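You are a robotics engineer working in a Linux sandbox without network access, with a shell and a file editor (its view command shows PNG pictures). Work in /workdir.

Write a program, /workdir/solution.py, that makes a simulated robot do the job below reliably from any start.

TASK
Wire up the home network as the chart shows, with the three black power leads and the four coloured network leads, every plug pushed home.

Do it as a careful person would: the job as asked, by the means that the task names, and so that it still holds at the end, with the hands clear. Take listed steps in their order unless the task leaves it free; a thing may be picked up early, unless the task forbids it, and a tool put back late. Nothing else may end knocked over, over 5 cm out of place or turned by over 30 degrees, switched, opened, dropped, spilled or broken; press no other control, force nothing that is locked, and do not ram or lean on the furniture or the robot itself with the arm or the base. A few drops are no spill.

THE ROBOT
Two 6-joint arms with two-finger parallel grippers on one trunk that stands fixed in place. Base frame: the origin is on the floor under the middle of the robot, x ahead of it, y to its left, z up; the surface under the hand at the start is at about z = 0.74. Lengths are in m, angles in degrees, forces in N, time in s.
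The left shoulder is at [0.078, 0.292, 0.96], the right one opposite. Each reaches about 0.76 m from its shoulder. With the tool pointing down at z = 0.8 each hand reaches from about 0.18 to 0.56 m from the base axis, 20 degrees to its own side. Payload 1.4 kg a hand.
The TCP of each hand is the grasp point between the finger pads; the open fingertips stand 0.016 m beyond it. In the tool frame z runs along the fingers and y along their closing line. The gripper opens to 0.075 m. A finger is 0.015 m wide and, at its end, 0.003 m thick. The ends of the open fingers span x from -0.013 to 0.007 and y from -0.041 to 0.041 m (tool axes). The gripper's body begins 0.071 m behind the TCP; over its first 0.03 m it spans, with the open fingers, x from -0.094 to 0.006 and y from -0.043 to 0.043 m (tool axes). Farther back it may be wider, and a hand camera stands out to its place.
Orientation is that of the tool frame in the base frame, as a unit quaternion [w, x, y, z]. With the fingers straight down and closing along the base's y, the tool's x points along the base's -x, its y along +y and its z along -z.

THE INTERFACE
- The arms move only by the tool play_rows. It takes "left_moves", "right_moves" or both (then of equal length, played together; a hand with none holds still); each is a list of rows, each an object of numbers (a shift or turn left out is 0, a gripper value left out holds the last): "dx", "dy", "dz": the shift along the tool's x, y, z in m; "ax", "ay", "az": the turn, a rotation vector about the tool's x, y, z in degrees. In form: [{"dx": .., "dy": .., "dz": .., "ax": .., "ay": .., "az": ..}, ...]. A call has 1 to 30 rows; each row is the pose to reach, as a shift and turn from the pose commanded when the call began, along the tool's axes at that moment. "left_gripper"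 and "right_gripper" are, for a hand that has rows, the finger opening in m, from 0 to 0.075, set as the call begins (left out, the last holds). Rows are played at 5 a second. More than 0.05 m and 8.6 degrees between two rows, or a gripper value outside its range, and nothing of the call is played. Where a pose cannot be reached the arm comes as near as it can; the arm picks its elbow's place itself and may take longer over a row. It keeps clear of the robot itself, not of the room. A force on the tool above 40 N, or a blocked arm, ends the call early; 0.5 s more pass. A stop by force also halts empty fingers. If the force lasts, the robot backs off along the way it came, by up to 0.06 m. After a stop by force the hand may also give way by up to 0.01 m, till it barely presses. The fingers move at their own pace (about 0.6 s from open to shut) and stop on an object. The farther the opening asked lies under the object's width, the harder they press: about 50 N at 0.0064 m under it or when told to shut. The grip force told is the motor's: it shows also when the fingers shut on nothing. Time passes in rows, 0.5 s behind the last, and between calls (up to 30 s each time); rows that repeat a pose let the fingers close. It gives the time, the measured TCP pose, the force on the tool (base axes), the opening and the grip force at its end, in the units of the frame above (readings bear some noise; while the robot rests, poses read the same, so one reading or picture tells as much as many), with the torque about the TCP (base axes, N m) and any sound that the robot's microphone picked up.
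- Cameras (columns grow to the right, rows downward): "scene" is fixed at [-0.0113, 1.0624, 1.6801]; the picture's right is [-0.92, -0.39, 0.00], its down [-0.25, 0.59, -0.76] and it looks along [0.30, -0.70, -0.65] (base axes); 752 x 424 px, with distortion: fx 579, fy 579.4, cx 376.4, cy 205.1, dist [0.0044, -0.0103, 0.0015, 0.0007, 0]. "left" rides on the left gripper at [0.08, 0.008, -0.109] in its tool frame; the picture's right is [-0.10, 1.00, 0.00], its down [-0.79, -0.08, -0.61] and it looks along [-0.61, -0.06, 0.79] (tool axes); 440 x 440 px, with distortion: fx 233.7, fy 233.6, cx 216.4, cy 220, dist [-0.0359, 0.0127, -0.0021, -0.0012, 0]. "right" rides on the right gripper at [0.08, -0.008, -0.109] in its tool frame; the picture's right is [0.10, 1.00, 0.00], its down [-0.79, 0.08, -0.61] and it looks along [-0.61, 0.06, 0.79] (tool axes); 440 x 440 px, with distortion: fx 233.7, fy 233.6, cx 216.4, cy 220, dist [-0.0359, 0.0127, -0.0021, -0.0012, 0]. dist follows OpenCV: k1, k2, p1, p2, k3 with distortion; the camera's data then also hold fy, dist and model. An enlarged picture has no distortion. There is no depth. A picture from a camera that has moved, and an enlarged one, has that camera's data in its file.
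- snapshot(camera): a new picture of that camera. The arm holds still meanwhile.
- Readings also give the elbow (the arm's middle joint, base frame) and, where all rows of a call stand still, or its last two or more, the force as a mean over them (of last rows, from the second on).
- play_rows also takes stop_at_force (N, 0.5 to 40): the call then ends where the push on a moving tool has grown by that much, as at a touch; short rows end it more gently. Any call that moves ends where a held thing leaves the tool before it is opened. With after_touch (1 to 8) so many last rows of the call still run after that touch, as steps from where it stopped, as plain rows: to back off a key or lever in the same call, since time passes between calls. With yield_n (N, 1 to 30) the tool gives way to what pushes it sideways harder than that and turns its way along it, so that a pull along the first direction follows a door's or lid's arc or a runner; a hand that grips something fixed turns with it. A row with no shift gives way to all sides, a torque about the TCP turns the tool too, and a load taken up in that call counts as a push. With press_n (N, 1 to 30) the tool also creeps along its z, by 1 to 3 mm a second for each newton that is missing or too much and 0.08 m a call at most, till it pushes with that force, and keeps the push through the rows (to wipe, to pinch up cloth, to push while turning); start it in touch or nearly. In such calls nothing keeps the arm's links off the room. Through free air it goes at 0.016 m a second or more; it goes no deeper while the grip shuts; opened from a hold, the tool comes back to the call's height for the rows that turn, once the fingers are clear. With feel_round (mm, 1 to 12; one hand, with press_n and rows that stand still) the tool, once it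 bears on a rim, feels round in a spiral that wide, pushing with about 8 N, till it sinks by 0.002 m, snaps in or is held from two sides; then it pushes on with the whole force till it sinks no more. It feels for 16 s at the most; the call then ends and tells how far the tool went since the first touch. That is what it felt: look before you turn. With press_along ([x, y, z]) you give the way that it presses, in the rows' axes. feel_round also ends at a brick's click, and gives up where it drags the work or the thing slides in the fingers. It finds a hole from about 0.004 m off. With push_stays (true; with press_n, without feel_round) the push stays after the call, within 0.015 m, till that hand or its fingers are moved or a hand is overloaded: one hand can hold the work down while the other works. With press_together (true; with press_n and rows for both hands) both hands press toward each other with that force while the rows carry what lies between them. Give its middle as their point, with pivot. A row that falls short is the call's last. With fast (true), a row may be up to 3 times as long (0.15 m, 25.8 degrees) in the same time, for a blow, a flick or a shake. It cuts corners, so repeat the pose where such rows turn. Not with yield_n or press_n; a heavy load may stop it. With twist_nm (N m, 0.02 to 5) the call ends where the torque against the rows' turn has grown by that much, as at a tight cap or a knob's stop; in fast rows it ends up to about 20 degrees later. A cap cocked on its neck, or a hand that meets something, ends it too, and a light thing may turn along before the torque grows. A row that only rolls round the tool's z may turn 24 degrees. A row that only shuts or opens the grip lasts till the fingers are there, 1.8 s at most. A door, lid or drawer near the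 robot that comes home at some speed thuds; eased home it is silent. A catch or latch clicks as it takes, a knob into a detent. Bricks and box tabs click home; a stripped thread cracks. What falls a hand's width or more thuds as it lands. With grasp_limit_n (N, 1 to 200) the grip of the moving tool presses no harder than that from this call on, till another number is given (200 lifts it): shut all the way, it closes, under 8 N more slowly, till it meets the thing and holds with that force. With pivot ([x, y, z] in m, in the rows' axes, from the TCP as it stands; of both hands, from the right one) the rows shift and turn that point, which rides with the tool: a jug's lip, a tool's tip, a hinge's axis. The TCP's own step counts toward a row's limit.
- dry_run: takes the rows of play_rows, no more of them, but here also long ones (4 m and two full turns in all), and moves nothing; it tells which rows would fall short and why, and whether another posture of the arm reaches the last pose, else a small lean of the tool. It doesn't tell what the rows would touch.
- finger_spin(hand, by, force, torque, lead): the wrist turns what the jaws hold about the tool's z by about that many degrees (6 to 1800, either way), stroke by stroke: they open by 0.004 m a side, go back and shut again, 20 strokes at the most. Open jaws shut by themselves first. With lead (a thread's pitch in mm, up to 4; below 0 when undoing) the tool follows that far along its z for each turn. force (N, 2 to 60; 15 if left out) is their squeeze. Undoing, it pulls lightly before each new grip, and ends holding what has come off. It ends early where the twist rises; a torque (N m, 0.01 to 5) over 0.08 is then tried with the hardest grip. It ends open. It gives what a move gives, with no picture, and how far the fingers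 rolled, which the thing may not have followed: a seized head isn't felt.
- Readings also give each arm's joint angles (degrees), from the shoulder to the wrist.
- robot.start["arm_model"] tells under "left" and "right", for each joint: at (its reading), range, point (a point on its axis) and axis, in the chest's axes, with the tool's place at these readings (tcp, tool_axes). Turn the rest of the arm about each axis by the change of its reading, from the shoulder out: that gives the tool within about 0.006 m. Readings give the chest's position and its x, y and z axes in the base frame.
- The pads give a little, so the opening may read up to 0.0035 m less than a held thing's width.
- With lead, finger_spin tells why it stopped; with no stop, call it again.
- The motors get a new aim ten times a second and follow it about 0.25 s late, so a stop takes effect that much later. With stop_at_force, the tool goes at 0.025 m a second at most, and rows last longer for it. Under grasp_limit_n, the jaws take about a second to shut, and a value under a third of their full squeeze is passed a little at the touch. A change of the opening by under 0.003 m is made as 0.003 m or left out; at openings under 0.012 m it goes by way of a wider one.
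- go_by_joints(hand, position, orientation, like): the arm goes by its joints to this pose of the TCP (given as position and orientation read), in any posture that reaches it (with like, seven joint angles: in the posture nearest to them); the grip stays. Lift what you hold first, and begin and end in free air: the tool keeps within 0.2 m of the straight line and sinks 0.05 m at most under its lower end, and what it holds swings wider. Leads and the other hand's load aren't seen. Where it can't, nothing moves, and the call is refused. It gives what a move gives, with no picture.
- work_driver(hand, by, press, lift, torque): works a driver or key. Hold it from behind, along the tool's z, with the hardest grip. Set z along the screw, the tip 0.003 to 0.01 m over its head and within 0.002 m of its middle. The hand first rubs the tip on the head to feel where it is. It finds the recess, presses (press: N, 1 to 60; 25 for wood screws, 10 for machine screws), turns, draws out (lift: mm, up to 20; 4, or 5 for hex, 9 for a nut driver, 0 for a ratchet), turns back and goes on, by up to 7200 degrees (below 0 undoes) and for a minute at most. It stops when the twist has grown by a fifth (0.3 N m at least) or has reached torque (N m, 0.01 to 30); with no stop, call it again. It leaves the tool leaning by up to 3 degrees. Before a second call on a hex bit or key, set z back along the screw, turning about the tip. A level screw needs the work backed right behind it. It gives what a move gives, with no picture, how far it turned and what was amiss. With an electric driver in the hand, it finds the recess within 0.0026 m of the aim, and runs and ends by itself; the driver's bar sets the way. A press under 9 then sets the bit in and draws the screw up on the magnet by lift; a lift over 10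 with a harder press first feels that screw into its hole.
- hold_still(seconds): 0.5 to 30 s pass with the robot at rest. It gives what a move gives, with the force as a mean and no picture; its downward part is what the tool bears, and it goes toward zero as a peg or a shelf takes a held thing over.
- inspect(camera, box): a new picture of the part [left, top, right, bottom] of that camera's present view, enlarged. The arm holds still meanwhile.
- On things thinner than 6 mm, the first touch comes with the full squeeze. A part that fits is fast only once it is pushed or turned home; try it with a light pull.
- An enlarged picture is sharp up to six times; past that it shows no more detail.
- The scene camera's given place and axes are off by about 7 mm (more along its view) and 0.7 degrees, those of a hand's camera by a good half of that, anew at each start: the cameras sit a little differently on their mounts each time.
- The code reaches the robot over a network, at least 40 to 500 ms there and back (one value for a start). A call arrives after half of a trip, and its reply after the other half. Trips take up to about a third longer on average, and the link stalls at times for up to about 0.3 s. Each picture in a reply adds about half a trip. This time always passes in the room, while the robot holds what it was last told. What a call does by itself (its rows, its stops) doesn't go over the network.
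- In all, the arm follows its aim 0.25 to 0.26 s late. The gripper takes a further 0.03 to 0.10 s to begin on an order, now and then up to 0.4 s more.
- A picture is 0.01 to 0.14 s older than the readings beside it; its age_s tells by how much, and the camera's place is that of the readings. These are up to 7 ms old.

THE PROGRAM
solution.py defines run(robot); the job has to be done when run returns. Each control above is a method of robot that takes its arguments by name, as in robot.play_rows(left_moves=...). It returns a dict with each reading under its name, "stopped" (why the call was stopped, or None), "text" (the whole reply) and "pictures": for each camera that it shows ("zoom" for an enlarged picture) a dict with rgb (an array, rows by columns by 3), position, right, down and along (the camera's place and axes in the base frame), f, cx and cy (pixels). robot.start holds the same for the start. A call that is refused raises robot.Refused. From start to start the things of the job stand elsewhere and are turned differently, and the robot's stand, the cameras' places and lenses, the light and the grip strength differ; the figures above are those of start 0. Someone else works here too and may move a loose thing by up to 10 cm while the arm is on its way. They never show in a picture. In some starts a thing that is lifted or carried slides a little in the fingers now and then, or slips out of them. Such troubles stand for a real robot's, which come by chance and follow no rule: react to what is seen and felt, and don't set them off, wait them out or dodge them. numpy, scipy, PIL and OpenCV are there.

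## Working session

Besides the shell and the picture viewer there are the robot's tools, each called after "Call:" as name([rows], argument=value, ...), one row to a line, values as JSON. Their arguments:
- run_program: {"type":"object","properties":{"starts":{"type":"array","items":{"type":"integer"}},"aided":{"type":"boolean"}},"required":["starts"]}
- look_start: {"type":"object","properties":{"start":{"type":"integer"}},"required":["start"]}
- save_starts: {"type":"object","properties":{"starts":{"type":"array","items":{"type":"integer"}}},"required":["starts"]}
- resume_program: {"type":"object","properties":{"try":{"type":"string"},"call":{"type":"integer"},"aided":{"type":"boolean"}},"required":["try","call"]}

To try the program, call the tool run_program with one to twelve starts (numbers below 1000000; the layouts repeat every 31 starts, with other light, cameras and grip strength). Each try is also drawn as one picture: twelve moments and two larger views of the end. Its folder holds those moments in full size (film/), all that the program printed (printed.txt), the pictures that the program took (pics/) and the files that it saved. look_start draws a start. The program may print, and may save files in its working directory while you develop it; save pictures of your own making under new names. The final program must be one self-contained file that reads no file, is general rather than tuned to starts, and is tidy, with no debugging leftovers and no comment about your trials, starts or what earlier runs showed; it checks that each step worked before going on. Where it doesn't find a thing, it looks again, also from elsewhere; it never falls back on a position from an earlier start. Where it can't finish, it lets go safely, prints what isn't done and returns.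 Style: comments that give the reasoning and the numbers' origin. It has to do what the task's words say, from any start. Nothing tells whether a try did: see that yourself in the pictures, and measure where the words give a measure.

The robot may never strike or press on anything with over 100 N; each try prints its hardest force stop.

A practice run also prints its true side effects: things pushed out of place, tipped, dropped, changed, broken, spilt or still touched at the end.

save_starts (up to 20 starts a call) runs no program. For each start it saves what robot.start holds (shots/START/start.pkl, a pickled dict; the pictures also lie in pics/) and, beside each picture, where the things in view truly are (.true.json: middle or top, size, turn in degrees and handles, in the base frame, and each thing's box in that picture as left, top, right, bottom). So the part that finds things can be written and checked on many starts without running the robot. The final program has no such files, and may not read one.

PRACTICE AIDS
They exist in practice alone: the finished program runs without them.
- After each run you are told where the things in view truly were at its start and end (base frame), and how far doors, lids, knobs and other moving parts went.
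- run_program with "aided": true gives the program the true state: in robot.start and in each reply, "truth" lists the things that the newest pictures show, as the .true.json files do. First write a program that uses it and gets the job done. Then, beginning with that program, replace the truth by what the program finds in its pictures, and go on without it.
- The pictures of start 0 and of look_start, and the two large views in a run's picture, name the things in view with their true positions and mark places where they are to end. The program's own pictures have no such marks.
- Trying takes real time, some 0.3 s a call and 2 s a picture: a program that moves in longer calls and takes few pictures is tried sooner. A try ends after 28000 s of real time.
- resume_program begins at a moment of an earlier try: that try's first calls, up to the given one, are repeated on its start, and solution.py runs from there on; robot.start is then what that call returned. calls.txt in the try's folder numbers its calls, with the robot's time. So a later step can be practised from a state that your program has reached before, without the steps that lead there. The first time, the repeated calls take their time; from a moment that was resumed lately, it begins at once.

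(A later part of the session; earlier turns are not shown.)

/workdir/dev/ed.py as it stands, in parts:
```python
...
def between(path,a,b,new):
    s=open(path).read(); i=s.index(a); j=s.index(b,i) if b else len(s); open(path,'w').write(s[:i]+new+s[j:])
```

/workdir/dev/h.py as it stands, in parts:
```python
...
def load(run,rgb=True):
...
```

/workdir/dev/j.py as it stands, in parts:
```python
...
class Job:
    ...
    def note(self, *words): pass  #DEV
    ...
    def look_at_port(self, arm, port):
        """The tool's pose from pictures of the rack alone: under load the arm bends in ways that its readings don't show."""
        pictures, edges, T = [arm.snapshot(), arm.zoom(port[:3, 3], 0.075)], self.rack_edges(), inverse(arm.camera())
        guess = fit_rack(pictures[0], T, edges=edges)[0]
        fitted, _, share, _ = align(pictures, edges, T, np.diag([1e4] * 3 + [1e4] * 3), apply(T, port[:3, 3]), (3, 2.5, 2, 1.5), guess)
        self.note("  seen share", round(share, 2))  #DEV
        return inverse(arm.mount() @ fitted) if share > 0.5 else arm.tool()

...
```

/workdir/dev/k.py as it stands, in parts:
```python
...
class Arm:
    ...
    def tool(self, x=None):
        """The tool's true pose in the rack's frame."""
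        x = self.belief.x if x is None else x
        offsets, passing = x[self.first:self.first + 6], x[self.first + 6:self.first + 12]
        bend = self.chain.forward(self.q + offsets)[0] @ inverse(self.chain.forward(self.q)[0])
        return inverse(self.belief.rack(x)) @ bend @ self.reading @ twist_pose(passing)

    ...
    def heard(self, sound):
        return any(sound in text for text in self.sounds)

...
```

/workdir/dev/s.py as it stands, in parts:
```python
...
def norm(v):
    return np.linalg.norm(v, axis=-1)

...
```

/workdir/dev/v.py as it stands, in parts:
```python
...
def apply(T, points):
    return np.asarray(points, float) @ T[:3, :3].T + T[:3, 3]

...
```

```bash
cd /workdir/dev; sed -n 36,50p /workdir/runs/031_start1/notes.txt | cut -c1-260; grep -n "^#3[6-9]" /workdir/runs/031_start30/notes.txt | cut -c1-260; cat t36.py; cat h.py; cat s.py
```

```text
#270   latch -3 0 0.94
#270 PLAN blue switch 2 right 0.0 (-150,-185,7|36,0) other (-121,-229,6|35,0)
#273   plug [-148.9 -183.     6.6][35.6 -0.5  1.2] hand [  2.6   2.5 -87.4][-0.1 -0.2  1.2] 0.95
#276   plug [-149.3 -182.5    7.4][35.5 -0.7  0.9] hand [ -1.6  -0.3 -35.3][-0.4 -0.9  0.9] 0.97
#276 grasp 0.0 0.028 0.0 0.0
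#283 shut 0.0128 [-0.3 -0.2  0.8] [-0.8 -0.3  2.2]
#286   plug [-118.3 -172.2   67.9][  0.5 -29.6  -0.2] hand [ 1.3  0.2 -0.1][ 0.7  1.6 -0.4] 0.92
#296   seen share 0.69
#296   tip [ 3.9  2.6 -0.6]
#306 TROUBLE stopped in row 3 (right hand): the arm was blocked; the commanded pose is now the measured
#336   plug [-132.3 -163.7    6.2][20.   0.1  0.5] hand [ 13.1   2.9 -75. ][21.4 23.9 -8.3] 0.95
#336   latch 3 1 0.95
#336 PLAN blue switch 2 right 0.0 (-132,-164,6|20,0) other (-93,-253,6|3,-0)
#339   plug [-131.4 -163.4    6.5][19.8 -0.6  1.3] hand [  2.1   1.1 -88.8][ 0.1 -0.7  0.8] 0.97
#342   plug [-131.8 -162.3    6.7][19.6 -0.5  0.8] hand [  1.9   0.  -37. ][-0.1 -0.   1.2] 0.97
56:#365   plug [-111.  -348.2    7.1][-61.6   1.7   5.4] hand [  4.6 -11.5 -78.2][-65.   12.8  27.6] 0.95
57:#365   latch 12 8 0.95
58:#365 PLAN green wall STUDY right 0.0 (-111,-348,7|-62,2) other (0,-212,45|0,-0)
59:#368   plug [-110.7 -350.3    7.1][-60.8  -0.2   6.4] hand [ -2.4  -4.4 -90.2][ 1.1 -2.2  4.6] 0.98
60:#371   plug [-110.9 -350.4    7.6][-61.   -0.3   6.4] hand [ -0.7   0.3 -35.5][ 0.1 -0.8  5.7] 0.92
61:#371 grasp 0.0 0.028 0.0 0.0
62:#378 shut 0.0129 [1.6 0.  0.3] [-1.1  0.2  1. ]
63:#381   plug [-117.7 -271.6   73. ][-0.6 -8.5  0.7] hand [-1.3  0.2  1.3][ 0.2 22.5  1.1] 0.95
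64:#385 TROUBLE stopped in row 3 (right hand): the force on the tool changed by as much as was asked; the 
import sys
from d import *
from h import load
run,ck,a,b=sys.argv[1],int(sys.argv[2]),int(sys.argv[3]),int(sys.argv[4])
L=load('/workdir/runs/'+run,False); side=sys.argv[5]
for n in range(a,b):
    name,kw,r=L[n]
    if name=='play_rows':
        row=kw[side+'_moves'][-1]
        print(n,len(kw[side+'_moves']),np.round([row[k]*1e3 for k in('dx','dy','dz')],1),np.round([row[k] for k in('ax','ay','az')],1),np.round(np.array(r[side+'_position'])*1e3,1),r[side+'_force'],np.round(Rotation.from_quat(np.roll(r[side+'_orientation'],-1)).as_euler('ZYX',degrees=True),1),r.get('heard') or '')
    else: print(n,name,[p['file'] for p in r['pictures'].values()])
print(r[side+'_joint angles'] if side+'_joint angles' in r else '')
"""Development harness: logs every call, simple absolute moves."""
import numpy as np, time, os, sys, pickle, json, cv2
from scipy.spatial.transform import Rotation as Rot
def q2R(q): return Rot.from_quat([q[1],q[2],q[3],q[0]]).as_matrix()
DOWN=np.diag([-1.,1.,-1.])
def toolR(yaw,pitch=0.,roll=0.):
    return Rot.from_euler('ZXY',[yaw,roll,-pitch],degrees=True).as_matrix()@DOWN
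class Logged:
    def __init__(s,robot):
        s._r=robot; s.Refused=robot.Refused; s.start=robot.start; s._f=open('log.pkl','wb'); s._seen=set(os.listdir('pics')) if os.path.isdir('pics') else set(); s.n=0
        s._dump('start',{},robot.start,sorted(s._seen))
    def _dump(s,name,kw,r,files):
        r=dict(r)
        if r.get('pictures'):
            P={}
            for c,p in r['pictures'].items():
                p={k:v for k,v in p.items() if k!='rgb'}
                f=[x for x in files if x.endswith(c+'.png')]
                p['file']=f[-1] if f else None
                P[c]=p
            r['pictures']=P
        pickle.dump((name,kw,r),s._f); s._f.flush()
    def __getattr__(s,name):
        def call(**kw):
            try: r=getattr(s._r,name)(**kw)
            except s.Refused as e:
                s._dump(name,kw,{'refused':str(e)},[]); raise
            s.n+=1
            now=set(os.listdir('pics')); new=sorted(now-s._seen); s._seen=now
            s._dump(name,kw,r,new); return r
        return call
def load(run,rgb=True):
    L=[]
    with open(f'{run}/log.pkl','rb') as f:
        while True:
            try: L.append(pickle.load(f))
            except EOFError: break
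    if rgb:
        for n,kw,r in L:
            for c,p in (r.get('pictures') or {}).items():
                if p['file']: p['rgb']=cv2.imread(f"{run}/pics/{p['file']}")[...,::-1].copy()
    return L
class Arms:
    def __init__(s,robot):
        s.r=robot; st=robot.start; s.last=st
        s.cmd={h:(np.array(st[h+'_position']),q2R(st[h+'_orientation'])) for h in ('left','right')}
    def move(s,h,p,R=None,step=0.03,hold=0,show=True,**kw):
        p0,R0=s.cmd[h]
        if R is None: R=R0
        d=R0.T@(np.array(p)-p0); rv=Rot.from_matrix(R0.T@R).as_rotvec(degrees=True)
        n=int(max(np.ceil(np.linalg.norm(d)/step),np.ceil(np.linalg.norm(rv)/7),1))
        rows=[dict(zip(('dx','dy','dz','ax','ay','az'),map(float,np.r_[d,rv]*(k+1)/n))) for k in range(n)]
        rows+=[rows[-1]]*hold
        if 'grip' in kw: kw[h+'_gripper']=kw.pop('grip')
        r=s.r.play_rows(**{h+'_moves':rows},**kw); s.last=r
        s.cmd[h]=(np.array(p,float),R)
        if show: s.show(h,r,'move')
        return r
    def show(s,h,r,tag=''):
        p,R=s.cmd[h]
        e=np.array(r[h+'_position'])-p; er=Rot.from_matrix(q2R(r[h+'_orientation'])@R.T).as_rotvec(degrees=True)
        extra=[l for l in r['text'].split('\n') if not l.startswith(('left_','right_','clock','chest')) and 'joints allow' not in l]
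        print(f"#{getattr(s.r,'n','')} t{r['clock']} {tag} {h} cmd {np.round(p,4)} err {np.round(e*1e3,1)} {np.round(er,1)} F {r[h+'_force']} gap {r[h+'_finger_gap']} {r[h+'_finger_force']} {r['stopped']} {extra}")
class _P(pickle.Pickler):
    def persistent_id(s,o): return 'robot' if isinstance(o,Logged) else None
def checkpoint(robot,obj,tag=''):
    with open(f'ck_{robot.n:04d}.pkl','wb') as f: _P(f).dump(obj)

def restore(robot,run,n):
    class U(pickle.Unpickler):
        def persistent_load(s,i): return robot
    if robot is not None: robot.n=n
    return U(open(f'/workdir/runs/{run}/ck_{n:04d}.pkl','rb')).load()
from k import *
from itertools import combinations

TABLE_EDGE = -0.262
COLOURS = ("red", "yellow", "green", "blue", "black")
CABLE_LENGTH, CABLE_STEP = 0.312, 0.006
BOOT_END = np.array([-35.2 * MM, 0, 0])

def ramp(value, low, high):
    return np.clip((value - low) / (high - low), 0, 1)

def norm(v):
    return np.linalg.norm(v, axis=-1)

def box_corners(x0, x1, y0, y1, z0, z1):
    return np.array([(x, y, z) for x in (x0, x1) for y in (y0, y1) for z in (z0, z1)], float)

class Light(Picture):  #DEV
    def __init__(self, p): self.__dict__.update(p.__getstate__())  #DEV
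    def sees(self, pixels): return sample(self.free, pixels) > 0  #DEV
    def __setstate__(self, state): self.__dict__.update(state)  #DEV
    def full(self):  #DEV
        p = Picture.__new__(Picture); p.__setstate__(dict(self.__dict__)); return p  #DEV
CHROMA = {"red": 0.9, "yellow": 1.0, "green": 0.52, "blue": 0.7}

class View:
    """A picture with its camera's place in the rack's frame, sorted into the leads' colours."""

    def __init__(self, picture):
        self.camera = picture.camera
        self.picture = Light(picture)  #DEV
        camera = self.camera
        height, width = picture.free.shape
        K = np.array([[picture.focal[0], 0, picture.centre[0]], [0, picture.focal[1], picture.centre[1]], [0, 0, 1]])
        self.matrix = (K @ inverse(camera)[:3]).astype(np.float32)
        grid = np.dstack([*np.meshgrid(np.arange(width), np.arange(height)), np.ones((height, width))]) @ np.linalg.inv(K).T
        source = picture.project(grid)
        log, free = sample(picture.log, source), picture.sees(source)
        free[[0, -1]] = free[:, [0, -1]] = False
        rays = grid @ camera[:3, :3].T
        ground = camera[:3, 3] - rays * (camera[2, 3] / np.minimum(rays[..., 2:], -0.05))
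        def covered(corners):
            mask = np.zeros((height, width), np.uint8)
            cv2.fillConvexPoly(mask, cv2.convexHull(np.clip(self.pixels(corners), -5000, 5000).round().astype(np.int32)), 1)
            return mask > 0
        board = covered(box_corners(BOARD_X - MM, 0.1, -BOARD_Y, BOARD_Y, -MM, BOARD_Z + MM))
        dark = {name: covered(box_corners(-MM, 0.1, (DEVICES[name][1] - 11) * MM, (DEVICES[name][0] + 11) * MM, BOARD_Z - MM, TOP_Z + MM))
                for name in ("router", "switch")}
        table = free & (ground[..., 0] > TABLE_EDGE) & (ground[..., 0] < 0) & (np.abs(ground[..., 1]) < 0.45)
        light = log.mean(2)
        chroma = log - light[..., None]
        chroma = chroma - (np.median(chroma[table], 0) if table.any() else 0)
        strength = norm(chroma)
        shares = {}
        for colour in COLOURS[:4]:
            along = chroma @ unit(HUES[colour] - HUES[colour].mean())
            behind = 0.42 * (board if colour == "yellow" else dark["switch"] if colour == "blue" else 0)
            shares[colour] = ramp((along - behind) / CHROMA[colour], 0.15, 0.52) * ramp(along / (strength + 1e-6), 0.8, 0.92)
        coloured = np.max(list(shares.values()), 0)
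        size = 2 * int(0.012 * picture.focal[0] / max(camera[2, 3], 0.15)) + 1
        ambient = cv2.morphologyEx(light, cv2.MORPH_CLOSE, cv2.getStructuringElement(cv2.MORPH_ELLIPSE, (size, size)))
        shares["black"] = ramp(ambient - light, 0.15, 0.5) * ramp(strength, 0.3, 0.15)
        shade = ramp(np.percentile(light[table], 70) - light, 0.35, 0.7) if table.any() else 0
        trust = free * ramp(np.abs(ground[..., 1] - camera[1, 3]), 0.3, 0.15)
        self.maps, self.ground_y = {}, ground[..., 1].astype(np.float16)
        for colour, share in shares.items():
            hidden = np.clip(np.maximum(coloured, shares["black"] * 0.7) - share, 0, 1)
            weight = trust * (1 - 0.85 * hidden)
            if colour == "black":
                weight = weight * (ground[..., 0] > TABLE_EDGE + 3 * MM) * ~(dark["router"] | dark["switch"] | board) * (1 - 0.65 * shade * (1 - share))
            self.maps[colour] = (255 * np.dstack([share * weight, weight])).astype(np.uint8)

    def forget(self, low, high):
        self.gone = getattr(self, "gone", []) + [(low, high)]  #DEV
        for values in self.maps.values():
            values[(self.ground_y > low) & (self.ground_y < high)] = 0

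    def __getstate__(self): return (self.picture, getattr(self, "gone", []))  #DEV
    def __setstate__(self, state): self.__init__(state[0].full() if isinstance(state[0], Light) else state[0]); [self.forget(*g) for g in state[1]]  #DEV

    def pixels(self, points):
        seen = np.asarray(points, np.float32) @ self.matrix[:, :3].T + self.matrix[:, 3]
        return seen[..., :2] / np.maximum(seen[..., 2:], 0.01)

def vote(samples):
    """From -1 (bare in the views that see a point) to 1 (of that colour in all of them).
    One view alone says nothing about depth, so the strongest yes counts only in part."""
    yes, weight = np.moveaxis(np.sum(samples, 0, dtype=np.float32), -1, 0) / 255
    strongest = np.max([values[..., 0] for values in samples], 0) * np.float32(0.7 / 255)
    return (2 * yes - weight - strongest) / (weight - strongest + 0.35)

def evidence(views, colour, points):
    return vote([sample(view.maps[colour], view.pixels(points)) for view in views])

def nearest_views(views, point, count):
    return sorted(views, key=lambda view: abs(view.camera[1, 3] - point[1]))[:count]

def heading(yaw, pitch):
    return np.stack([np.cos(yaw) * np.cos(pitch), np.sin(yaw) * np.cos(pitch), np.sin(pitch)], -1)

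def plug_pose(middle, yaw, pitch=0.0, roll=0.0):
    rotation = Rotation.from_euler("ZYX", [yaw, -pitch, roll]).as_matrix()
    return pose(rotation, middle - rotation @ PLUG_MIDDLE)

def plug_angles(plug):
    yaw, pitch, roll = Rotation.from_matrix(plug[:3, :3]).as_euler("ZYX")
    return yaw, -pitch, roll

# Spots along and across a plug's outline, from the body's middle, and whether they are of its colour.
TEMPLATE = np.array([(x, y, 1) for x in (8.5, 4, 0, -4, -8.5) for y in (-4.2, 0, 4.2)] + [(x, 0, 1) for x in (-14, -18, -22, -26, -30)]
                    + [(x, y, -1) for x in (8, 0, -8) for y in (-10.5, 10.5)] + [(x, y, -1) for x in (-21, -28) for y in (-6.5, 6.5)]
                    + [(x, y, -1) for x in (19, 23) for y in (-5.5, 5.5)] + [(28, 0, -1), (32, 0, -1)])

def plug_likeness(views, colour, states):
    """States hold the body's middle, yaw and pitch."""
    axis = heading(states[:, 3], states[:, 4])
    samples = []
    for view in views:
        across = unit(np.cross(axis, states[:, :3] - view.camera[:3, 3]))
        points = states[:, None, :3] + MM * (TEMPLATE[:, :1] * axis[:, None] + TEMPLATE[:, 1:2] * across[:, None])
        samples.append(sample(view.maps[colour], view.pixels(points)))
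    value = vote(samples)
    return np.where(TEMPLATE[:, 2] > 0, value, -0.7 * value).mean(1)

def find_plugs(views, colour, count, y_range=(-0.55, 0.55)):
    """Likely loose plugs of that colour, the best first, as (likeness, pose)."""
    x, y, z = np.arange(-0.3, 0.0, 0.003), np.arange(*y_range, 0.003), MM * np.array([6, 11, 17, 24, 32, 41, 51])
    grid = np.stack(np.meshgrid(x, y, z, indexing="ij"), -1).astype(np.float32)
    volume = cv2.GaussianBlur(evidence(views, colour, grid), (0, 0), 1.1) - 2 * z.astype(np.float32)
    top, level = volume.max(2), volume.argmax(2)
    peaks = np.argwhere((top == cv2.dilate(top, np.ones((5, 5)))) & (top > 0))
    rng, found = np.random.default_rng(0), []
    for i, j in sorted(peaks, key=lambda at: -top[tuple(at)])[:3 * count]:
        middle = grid[i, j, level[i, j]].astype(float)
        near = nearest_views(views, middle, 5)
        states = np.c_[np.tile(middle, (720, 1)), np.linspace(-np.pi, np.pi, 720), np.zeros(720)]
        for spread in (1, 0.7, 0.5, 0.3, 0.15):
            states += spread * rng.normal(size=states.shape) * [3 * MM, 3 * MM, 3 * MM, 0.12, 0.15] * (np.arange(len(states)) % 10 > 0)[:, None]
            states[:, 2] = np.maximum(states[:, 2], 6 * MM + 12 * MM * np.abs(states[:, 4]))
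            score = plug_likeness(near, colour, states) - 2 * (states[:, 2] - 6 * MM) - 0.05 * np.abs(states[:, 4])
            # Both ways round are kept: the cable decides later which end is the nose.
            order = np.argsort(-score)
            same = np.cos(states[order, 3] - states[order[0], 3]) > 0
            best = [order[same][:10], order[~same][:10]]
            leaders = [(score[side[0]], states[side[0]]) for side in best if len(side)]
            states = np.repeat(states[np.concatenate(best)], 20, 0)
        found += leaders
    plugs = []
    for score, state in sorted(found, key=lambda f: -f[0]):
        plug = plug_pose(state[:3], state[3], state[4])
        if score > 0.25 and not any(same_body(plug, other) and plug[:3, 0] @ other[:3, 0] > 0 for _, other in plugs):
            plugs.append((score, plug))
    return plugs[:count]

def same_body(a, b):
    spine = np.outer([-24, -18, -12, -6, 0], [MM, 0, 0])
    return norm(apply(a, spine)[:, None] - apply(b, spine)).min() < 6.5 * MM

def rest_cost(points):
    """A cable likes to lie on the table, and can't be inside the rack."""
    return 2 * np.abs(points[..., 2] - 2 * MM) + (points[..., 2] / 0.13) ** 2 + 2 * ((points[..., 0] > 0.004) & (points[..., 2] < TOP_Z) & (np.abs(points[..., 1]) < BOARD_Y))

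STRAIN = 2.0

def follow(views, colour, plug):
    """Beam search along the cable from a plug: the best few courses of each length, as (score, points)."""
    width = 200
    yaw, pitch, _ = plug_angles(plug)
    bends = np.radians([(a, b) for a in (0, -4, 4, -9, 9, -16, 16, -26, 26) for b in (0, -7, 7, -16, 16)])
    strain = (bends ** 2).sum(1) * STRAIN
    courses, angles, score = apply(plug, BOOT_END + [[CABLE_STEP, 0, 0], [0, 0, 0]])[None], np.array([[yaw + np.pi, -pitch]]), np.zeros(1)
    found = [(0.0, courses[0])]
    for count in range(1, 37):
        parent = np.repeat(np.arange(len(courses)), len(bends))
        angles = (angles[:, None] + bends).reshape(-1, 2)
        at = courses[parent, -1] + CABLE_STEP * heading(*angles.T)
        grounded = (at[:, 2] < 2 * MM) & (at[:, 0] > TABLE_EDGE)
        at[grounded, 2], angles[grounded, 1] = 2 * MM, 0
        score = score[parent] + evidence(nearest_views(views, at[0], 6), colour, at) - np.tile(strain, len(score)) - rest_cost(at)
        order = np.argsort(-score)[:10 * width]
        def distinct(size, count):
            cells = np.round(np.c_[at[order] / size, angles[order] / size * 0.015]).astype(int) @ 409 ** np.arange(5)
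            return order[np.sort(np.unique(cells, return_index=True)[1])[:count]]
        if count % 2 == 0:
            found += [(score[i], np.vstack([courses[parent[i]], at[i]])) for i in distinct(0.012, 4)]
        keep = distinct(0.004, width)
        courses, angles, score = np.concatenate([courses[parent[keep]], at[keep, None]], 1), angles[keep], score[keep]
    return found

def join(views, colour, first, second):
    """The best whole cable from the courses that leave two plugs, with a smooth bridge of the length that is left between them."""
    def ends(found):
        return (np.array([s for s, _ in found]), np.array([c[-1] for _, c in found]), unit(np.array([c[-1] - c[-2] for _, c in found])),
                np.array([len(c) - 2 for _, c in found]) * CABLE_STEP)
    (s0, p0, d0, l0), (s1, p1, d1, l1) = ends(first), ends(second)
    left = CABLE_LENGTH - l0[:, None] - l1
    i, j = np.nonzero((left > 0.02) & (norm(p0[:, None] - p1) < left + 0.012))
    if not len(i):
        return -1.0, None
    best = np.argsort(-(s0[i] + s1[j] + 0.4 * left[i, j] / CABLE_STEP))[:1500]
    i, j = i[best], j[best]
    left, t = left[i, j], np.linspace(0, 1, 17)[:, None]
    chord = p0[i, None] + (3 * t ** 2 - 2 * t ** 3) * (p1[j] - p0[i])[:, None]
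    bulge = t * (1 - t) ** 2 * d0[i, None] + t ** 2 * (1 - t) * d1[j, None]
    size = left.copy()
    for _ in range(5):
        bridge = chord + size[:, None, None] * bulge
        size = np.clip(size + 1.5 * (left - norm(np.diff(bridge, axis=1)).sum(1)), 0.9 * left, 2.2 * left)
    bridge[..., 2] = np.where(bridge[..., 0] > TABLE_EDGE, np.maximum(bridge[..., 2], 2 * MM), bridge[..., 2])
    links = np.diff(bridge, axis=1)
    steps = norm(links) / CABLE_STEP
    bends = norm(np.diff(np.concatenate([d0[i, None], unit(links), -d1[j, None]], 1), axis=1))
    middles = bridge[:, 1:] - links / 2
    score = (s0[i] + s1[j] + ((evidence(views, colour, middles) - rest_cost(middles)) * steps).sum(1)
             - STRAIN * (bends ** 2).sum(1) / steps.mean(1) - ((steps.sum(1) * CABLE_STEP - left) / 0.008) ** 2)
    k = score.argmax()
    course = np.vstack([first[i[k]][1][1:-1], bridge[k], second[j[k]][1][-2:0:-1]])
    run = np.r_[0, np.cumsum(norm(np.diff(course, axis=0)))]
    return score[k] * CABLE_STEP / CABLE_LENGTH, np.column_stack([np.interp(np.linspace(0, run[-1], 105), run, axis) for axis in course.T])

def find_leads(views, colour, count, plugs, seated):
    """The likeliest count leads between the plugs (likeness, pose), as (score, index, index, course). The first few plugs are seated,
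    each of another lead. Also the margin over the best choice that gives one of these another partner."""
    courses = [follow(views, colour, plug) for _, plug in plugs]
    leads = []
    for a, b in combinations(range(len(plugs)), 2):
        if b >= seated and not same_body(plugs[a][1], plugs[b][1]):
            score, course = join(nearest_views(views, (plugs[a][1][:3, 3] + plugs[b][1][:3, 3]) / 2, 7), colour, courses[a], courses[b])
            if course is not None:
                leads.append((score + (plugs[a][0] + plugs[b][0]) / 2, a, b, course))
    choices = []
    for choice in combinations(sorted(leads, key=lambda lead: -lead[0])[:30], count):
        ends = [end for lead in choice for end in lead[1:3]]
        if (len(set(ends)) == len(ends) and set(ends) >= set(range(seated))
                and not any(same_body(plugs[a][1], plugs[b][1]) for a, b in combinations(ends, 2))):
            choices.append((sum(lead[0] for lead in choice), sorted(choice, key=lambda lead: lead[1])))
    if not choices:
        return [], 0
    top, best = max(choices, key=lambda choice: choice[0])
    rivals = [score for score, choice in choices if not all(same_body(plugs[a[2]][1], plugs[b[2]][1]) for a, b in zip(best[:seated], choice))]
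    return best, top - max(rivals, default=0)
```

```bash
cd /workdir/dev; python t36.py 031_start1 0 286 312 right | cut -c1-200; python t36.py 031_start30 0 378 392 right | cut -c1-200; cd ..; rm -f tmp/a.png; ls runs/031_start1/pics | sed -n 95,135p | tr '\n' ' '
```

```text
286 inspect ['330_zoom.png']
287 7 [-89.9  -3.4  38. ] [  0.7 -29.6   0.2] [464.1 -97.9 796.4] [-2.8, -1.1, 0.2] [-179.7   32.6 -179.9] 
288 snapshot ['332_right.png']
289 inspect ['333_zoom.png']
290 2 [-0.5  0.3  1.3] [ 0.1  0.1 -0.2] [464.5 -98.1 794.9] [-1.6, -1.9, 1.1] [-179.4   32.3 -179.7] 
291 2 [-0.9  0.6  0.4] [ 0.1 -0.1 -0.1] [466.2 -97.3 794.6] [-2.0, -1.3, 0.5] [-179.6   32.3 -179.8] 
292 3 [-6.1  0.1  3.3] [ 0.1 -0.2 -0.3] [472.1 -96.3 795.7] [-2.5, -1.6, 1.0] [-179.    32.4 -179.3] 
293 3 [-15.2   2.2   2.6] [-0.3 -2.8  0.9] [473.7 -96.3 796.2] [-5.9, -1.4, 0.8] [-179.1   32.3 -179.3] 
294 3 [-16.4   2.1   3.5] [-0.3 -2.8  0.9] [474.9 -96.5 796. ] [-11.0, -1.6, 1.6] [-178.4   31.7 -178.7] 
295 snapshot ['339_right.png']
296 inspect ['340_zoom.png']
297 3 [-14.5   2.3   2.4] [-0.3 -2.8  0.9] [476.1 -96.9 795.5] [-12.1, -0.3, 1.4] [-178.3   31.6 -179. ] 
298 3 [-14.5   2.1   2.5] [-0.2 -2.8  1. ] [477.  -97.4 795.8] [-15.3, -0.1, 1.6] [-178.3   31.2 -179.3] 
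299 3 [-14.5   2.1   2.7] [-0.2 -2.8  0.9] [478.  -97.5 795.7] [-21.9, -1.2, 2.8] [-177.8   31.  -179. ] 
300 3 [-13.7   2.3   2.1] [-0.2 -2.7  1. ] [479.  -97.8 795.9] [-25.5, -1.9, 5.4] [-177.8   30.7 -179. ] 
301 3 [-13.7   2.1   2.2] [-0.2 -2.7  1. ] [479.9 -97.8 796.7] [-28.6, -2.5, 4.8] [-177.8   30.8 -179. ] 
302 3 [-13.7   2.2   2.3] [-0.2 -2.7  1.1] [ 463.4 -102.5  791.3] [-2.1, -0.1, -0.1] [-176.3   26.  -177.9] 
303 15 [110.7  15.4 -43.9] [-0.4 -8.   2. ] [360.3 -86.4 778.5] [0.4, -0.2, 1.1] [-179.7   38.2  179.4] 
304 3 [26.2 -6.8  7.2] [ 0.6  4.2 -1.1] [346.6 -93.8 755.4] [-0.9, -1.3, 1.4] [-178.5   34.5 -178.9] 
305 3 [0. 0. 0.] [0. 0. 0.] [346.4 -93.7 755.2] [-0.5, 0.1, 0.7] [-178.5   34.4 -178.9] 
306 4 [-50.   -2.  -74.2] [-0.  0.  0.] [346.7 -94.8 845.7] [0.0, 0.2, -1.6] [-178.6   34.5 -179.1] 
307 18 [  -2.9 -335.1 -159.2] [-1.6 34.7  1. ] [ 263.5 -428.5  984.2] [-2.3, 2.2, -0.5] [-179.8   -0.1  178.9] 
308 8 [-16.7  68.1  40.1] [ 0.3 -4.7 -1. ] [ 278.7 -358.8  942.8] [1.5, -0.2, 1.2] [-178.5    4.3  179.4] 
309 snapshot ['354_right.png']
310 8 [-99.3  73.3  47.2] [  0.5 -16.9   0.1] [ 378.7 -284.5  905. ] [0.1, -0.3, 1.5] [-178.8   21.2  179.5] 
311 snapshot ['356_right.png']

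378 3 [0. 0. 0.] [0. 0. 0.] [ 384.3 -304.8  759.8] [-1.1, 0.2, 1.0] [117.5  36.4 178.3] 
379 4 [-39.2  -8.2 -61.6] [-0. -0.  0.] [ 372.7 -306.5  829.4] [0.2, 0.0, -1.8] [117.8  36.3 178.6] 
380 11 [ 46.   29.6 -31.3] [-18.8  28.6 -59.1] [ 374.2 -243.1  830.9] [0.3, -0.9, 1.2] [ 179.3    4.9 -177.7] 
381 inspect ['424_zoom.png']
382 11 [-27.2  17.8  46.5] [  5.4 -30.8  19.7] [ 402.5 -226.2  786.1] [-0.2, -0.4, 1.1] [ 160.    35.7 -179.6] 
383 3 [11.5  0.3 22.4] [ 0.5 -0.9  0.6] [ 406.3 -227.9  765.8] [-1.3, -0.1, 4.6] [ 160.    37.  -178.5] 
384 3 [0. 0. 0.] [0. 0. 0.] [ 406.5 -227.4  766.2] [-0.2, 0.0, -0.1] [ 160.    37.1 -178.7] 
385 4 [-49.7  -2.5 -67.6] [-0.  0.  0.] [ 403.4 -228.7  848.6] [0.8, -0.7, -1.6] [ 160.2   37.1 -178.6] 
386 13 [ -35.4 -243.3 -138.6] [ -5.3  36.5 -19.1] [ 268.2 -435.6  986.1] [-1.8, 1.0, -1.2] [ 178.4   -0.3 -178.3] 
387 8 [-11.2  23.9  36.7] [ 0.2 -5.1 -1.3] [ 278.5 -413.7  946.8] [1.0, -1.3, 0.6] [-179.7    4.4 -177.8] 
388 snapshot ['432_right.png']
389 8 [-98.7  82.8  43.2] [ -0.3 -17.8   1. ] [ 380.8 -331.3  908.9] [0.3, -1.3, -0.2] [-179.8   22.3 -178.6] 
390 snapshot ['434_right.png']
391 8 [ 78.7  76.  -75.1] [ 0.6 16.4 -0.2] [ 281.8 -252.8  944.3] [0.6, 0.2, -0.2] [ 179.4    5.9 -177.9] 
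[12.0, -4.8, 0.0, 116.6, 63.0, 93.3, 12.6]
1013_left.json 1013_left.png 1015_left.json 1015_left.png 1017_left.json 1017_left.png 1019_left.json 1019_left.png 1021_left.json 1021_left.png 1023_left.json 1023_left.png 1024_zoom.json 1024_zoom.png 1027_left.json 1027_left.png 1028_zoom.json 1028_zoom.png 102_right.json 102_right.png 1030_left.json 1030_left.png 1031_zoom.json 1031_zoom.png 103_zoom.json 103_zoom.png 1041_zoom.json 1041_zoom.png 1043_left.json 1043_left.png 1044_zoom.json 1044_zoom.png 1063_left.json 1063_left.png 1065_left.json 1065_left.png 1067_left.json 1067_left.png 1069_left.json 1069_left.png 106_right.json 
```

```bash
cd /workdir/dev; cat > t41.py <<'E'
import re,glob,sys,numpy as np
from h import load
rows=[]
for run in sorted(glob.glob('/workdir/runs/030_*')+glob.glob('/workdir/runs/031_*')):
    L=load(run,False); col=None
    for l in open(run+'/notes.txt'):
        m=re.match(r'#\d+ PLAN (\w+) (\w+ \w+) (\w+)',l)
        if m: col,port,side=m[1],m[2],m[3]
        m=re.match(r'#(\d+) push (\w+) (\d+) \[(\S+), (\S+), (\S+)\] ',l)
        if m:
            n=int(m[1]); k=int(m[3])//4+1
            calls=[i for i in range(n-k-3,n+1) if L[i][0]=='play_rows'][-k:]
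            x=np.array([L[i][2][side+'_position'][0] for i in calls])*1e3; x=x-x[0]+float(m[4])
            rows.append((col=='black',m[2],x,run[-8:],port,side))
np.set_printoptions(precision=1,suppress=True,linewidth=200)
for black in (False,True):
    H=[r[2] for r in rows if r[0]==black and r[1]=='HOME']
    print('black' if black else 'net',len(H))
    for k in range(9):
        v=[h[k] for h in H if len(h)>k+1]
        if v: print(' F',4*k,len(v),np.percentile(v,[0,3,10,50,100]))
    for r in rows:
        if r[0]==black and r[1]!='HOME': print('   fail',r[2],*r[3:])
E
python t41.py
```

```text
net 16
 F 0 16 [-13.3 -12.1 -10.4  -9.6  -8.2]
 F 4 16 [-8.5 -8.3 -7.9 -6.5 -5.2]
 F 8 16 [-5.  -4.6 -3.4 -2.  -0.3]
 F 12 16 [-4.  -2.7 -1.  -0.1  1.6]
 F 16 14 [0.8 0.9 1.  1.5 3.3]
 F 20 2 [3.4 3.4 3.5 4.  4.6]
   fail [-9.2 -7.9 -6.1] 1_start1 switch 1 left
   fail [-14.7 -13.8 -12.3] _start30 switch 1 right
black 12
 F 0 12 [-7.8 -7.7 -7.5 -6.8 -5.2]
 F 4 12 [-5.8 -5.7 -5.6 -4.9 -3.9]
 F 8 12 [-3.8 -3.7 -3.6 -2.5 -1.6]
 F 12 12 [-0.9 -0.9 -0.8 -0.2  0.7]
 F 16 11 [0.9 1.  1.1 1.7 2.3]
 F 20 7 [2.6 2.7 2.9 3.3 4.3]
 F 24 1 [4.6 4.6 4.6 4.6 4.6]
   fail [-8.4 -7.1 -3.6] 1_start1 backup 9V left
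   fail [-8.1 -6.2 -3.9] 1_start1 backup 9V left
```

```bash
cd /workdir/dev; grep -h push /workdir/runs/030_start1/notes.txt | head -5; grep -h "push failed" /workdir/runs/030_*/notes.txt | cut -c1-150
```

```text
#116 push HOME 20 [[-2.8, 1.8, 0.7], [-0.7, 1.9, 1.8]] [6.6, 2.2, 2.1] [-17.5   2.7   0.4]
#155 push HOME 20 [[-2.2, -1.6, 0.6], [0.5, -1.8, 0.7]] [7.1, -2.1, 1.6] [-18.7  -3.    0. ]
#204 push HOME 24 [[-1.5, 1.5, 0.5], [-0.3, 1.4, 0.8]] [7.6, 1.4, 3.4] [-18.5   2.2  -5.2]
#247 push HOME 20 [[-2.7, 0.2, 1.1], [0.0, -0.5, 1.3]] [6.5, -1.0, 3.1] [-13.3  -1.2  -4.9]
#293 push HOME 20 [[-2.0, 0.9, 0.4], [0.5, 0.8, 0.9]] [6.6, 0.9, 2.3] [-13.8   1.6  -2.9]
#340 push failed 32 [[-7.1, 1.5, -0.0], [-6.1, 1.8, 0.1]] [-0.6, 4.0, 0.8] [-25.4  -1.8   1.3]
#362 push failed 32 [[-6.7, 1.1, -0.3], [-5.6, 1.6, -0.4]] [0.1, 4.3, 1.4] [-24.   -3.3   6.1]
#380 push failed 32 [[-6.8, 1.0, -1.0], [-5.5, 1.3, -0.9]] [0.5, 3.8, 0.4] [-23.8  -2.8   3.2]
#404 push failed 32 [[-6.3, 0.6, 2.4], [-4.9, 1.5, 2.5]] [0.9, 3.7, 3.7] [-27.1  -0.2   2.3]
#473 push failed 32 [[-7.5, 1.6, -0.5], [-6.5, 2.2, -0.4]] [-0.8, 4.2, 0.1] [-22.9  -3.4   2.5]
#497 push failed 32 [[-7.4, 0.5, 2.4], [-6.3, 1.1, 2.1]] [-0.5, 3.8, 2.6] [-31.2   2.7   2.7]
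#518 push failed 32 [[-6.8, 0.8, -0.1], [-5.5, 1.5, 0.0]] [0.3, 4.3, 0.8] [-31.6   2.7   1.8]
#537 push failed 32 [[-6.7, 0.8, 0.1], [-6.0, 1.2, 0.0]] [-0.3, 3.8, -0.0] [-23.1  -3.2   3.8]
#611 push failed 32 [[-7.0, 1.8, -0.9], [-5.6, 2.2, -0.3]] [0.1, 4.5, 1.0] [-31.    3.2   3.7]
#630 push failed 32 [[-6.4, 1.2, -1.6], [-5.2, 1.5, -1.4]] [0.1, 3.5, -0.3] [-25.7   0.4   0.3]
#652 push failed 32 [[-6.1, -0.1, 3.0], [-4.9, 0.5, 3.1]] [0.5, 3.0, 3.2] [-29.    1.3   3.3]
#671 push failed 32 [[-5.6, 3.0, -1.4], [-4.6, 3.5, -1.1]] [0.7, 4.8, 0.2] [-29.3   3.1   0.2]
#737 push failed 32 [[-6.8, 1.2, -0.9], [-5.7, 1.5, -0.6]] [0.1, 3.8, 1.3] [-28.7   0.3   5.6]
#757 push failed 32 [[-6.4, 1.5, -0.8], [-5.2, 1.9, -0.2]] [0.6, 4.6, 1.6] [-27.7  -0.3   3.8]
#780 push failed 32 [[-6.0, 1.2, 1.2], [-5.0, 1.9, 1.6]] [0.5, 4.2, 1.3] [-22.8  -4.4   2.9]
#799 push failed 32 [[-6.1, 0.7, -0.7], [-5.0, 0.8, -0.1]] [0.2, 3.9, -0.4] [-29.3   2.2   2.1]
#868 push failed 32 [[-6.4, 0.6, 1.1], [-5.1, 0.9, 1.3]] [0.5, 3.1, 2.0] [-29.5   3.2   3.4]
#890 push failed 32 [[-6.1, 1.1, 0.6], [-4.7, 1.0, 0.3]] [1.0, 4.3, 1.5] [-31.5   3.2   2.9]
#907 push failed 32 [[-5.8, -0.3, 0.5], [-4.8, -0.2, 0.7]] [1.3, 3.1, 1.1] [-31.    3.5   2.9]
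#927 push failed 32 [[-5.3, 2.0, -0.5], [-4.5, 2.3, -0.6]] [0.9, 4.5, -0.6] [-23.6  -4.2   4.5]
#997 push failed 32 [[-7.0, 1.2, 1.8], [-5.6, 2.0, 1.4]] [0.4, 4.3, 1.9] [-29.7   2.3   2.6]
#357 push failed 28 [[-7.8, -0.2, 0.0], [-6.8, 0.1, 0.1]] [-3.5, 0.3, 0.9] [-22.6  -0.3   2.9]
#862 push failed 24 [[-9.2, -1.1, -0.0], [-7.8, -1.3, 0.2]] [-4.9, -1.8, 0.4] [-24.3  -0.1   3.2]
#383 push failed 32 [[-7.2, 0.8, 0.8], [-6.2, 1.4, 1.0]] [-1.9, 3.1, 1.5] [-29.7   2.1   0. ]
#156 push failed 20 [[-9.3, -0.8, -4.3], [-8.4, -0.2, -3.3]] [-6.5, -0.9, -2.3] [-20.9  -0.6   6.8]
#308 push failed 20 [[-8.5, 0.2, -1.5], [-7.7, 0.1, -1.5]] [-6.1, 0.1, -1.3] [-21.4   2.2   4. ]
#417 push failed 20 [[-9.4, 0.2, -1.7], [-8.6, -0.2, -0.8]] [-6.3, 0.3, -0.3] [-23.5   0.2   5.1]
#644 push failed 32 [[-0.6, -0.5, 1.1], [1.0, -0.5, 1.7]] [10.6, -0.7, 4.5] [-24.6  -1.5  -5.8]
#666 push failed 32 [[-0.7, -0.4, 0.7], [1.3, -0.2, 1.2]] [10.8, -0.8, 4.1] [-25.9  -1.7  -5.4]
#750 push failed 32 [[-3.0, -0.3, 1.7], [0.4, -0.3, 2.0]] [10.4, -0.3, 5.2] [-23.7  -1.7  -7.1]
#566 push failed 28 [[-7.8, 0.3, -1.9], [-7.0, -0.0, -1.7]] [-3.4, 0.3, -1.5] [-20.9  -0.2   4.5]
#206 push failed 28 [[-8.3, 1.5, 0.9], [-7.3, 2.0, 1.1]] [-3.5, 3.7, 0.9] [-19.8  -1.4   3.2]
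#223 push failed 28 [[-8.5, 1.2, -1.6], [-7.5, 1.7, -1.3]] [-3.6, 2.9, -1.6] [-27.9   2.8   2.9]
#645 push failed 20 [[-9.0, 0.6, -1.5], [-8.7, 0.5, -1.7]] [-6.6, 1.2, -1.0] [-19.3  -0.5   2.6]
```

```bash
cd /workdir/dev; cat > /tmp/e.py <<'E'
from ed import *
between('j.py','''            if force == 8 and (arm.tool() @ held)[0, 3] < -3.5 * MM:''','''        home = arm.heard("snap")''','''            depth = (arm.tool() @ held)[0, 3]
            if force == 8 and depth < -3.5 * MM:
                miss = (apply(self.look_at_port(arm, port) @ held, [nose, 0, 0]) - port[:3, 3])[1:]
                self.note("  tip", np.round(miss / MM, 1))  #DEV
            if force >= 16 and depth < -1.5 * MM or miss is not None and norm(miss) > 2.5 * MM:
                break
''')
E
cat ed.py; PYTHONPATH=. python /tmp/e.py; grep -n "def push" -A32 j.py | sed -n 10,32p
```

```text
def sub(path,*pairs):
    s=open(path).read()
    for a,b in zip(pairs[::2],pairs[1::2]):
        assert s.count(a)==1,(path,a,s.count(a))
        s=s.replace(a,b)
    open(path,'w').write(s)
def between(path,a,b,new):
    s=open(path).read(); i=s.index(a); j=s.index(b,i) if b else len(s); open(path,'w').write(s[:i]+new+s[j:])
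426-        for x, force in ((5 * MM - nose, 0), (-0.4 * nose, 4), (-MM, 8), (MM, 12), (3 * MM, 16), (5 * MM, 20), (6 * MM, 24), (7 * MM, 28), (8 * MM, 32)):
427-            pushing = arm.loaded(at(x), held[:3, 3], force)
428-            arm.play([inverse(command) @ pushing] * 3)
429-            command = pushing
430-            trail.append(np.round(((arm.tool() @ held)[:3, 3] - port[:3, 3]) / MM, 1).tolist())  #DEV
431-            if arm.heard("snap"):
432-                break
433-            depth = (arm.tool() @ held)[0, 3]
434-            if force == 8 and depth < -3.5 * MM:
435-                miss = (apply(self.look_at_port(arm, port) @ held, [nose, 0, 0]) - port[:3, 3])[1:]
436-                self.note("  tip", np.round(miss / MM, 1))  #DEV
437-            if force >= 16 and depth < -1.5 * MM or miss is not None and norm(miss) > 2.5 * MM:
438-                break
439-        home = arm.heard("snap")
440-        self.note("push", "HOME" if home else "failed", force, trail[0], trail[2:3], trail[-1], arm.force)  #DEV
441-        ease = ((2, 0.6), (2, 0.3), (2, 0), (2, 0)) if home else ((-2, 0.6), (-6, 0.3), (-12, 0), (-20, 0))
442-        arm.play([inverse(command) @ arm.loaded(at(x * MM), held[:3, 3], share * force) for x, share in ease])
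443-        return home, miss
444-
445-    def insert(self, arm, colour, held, spread, name, y):
446-        """A miss that is seen is taken off the next aim; after one that isn't, the plug is measured anew in the fingers."""
447-        port, nose, offset, miss = port_pose(name), nose_length(colour), np.zeros(2), None
448-        for attempt in range(6):
```

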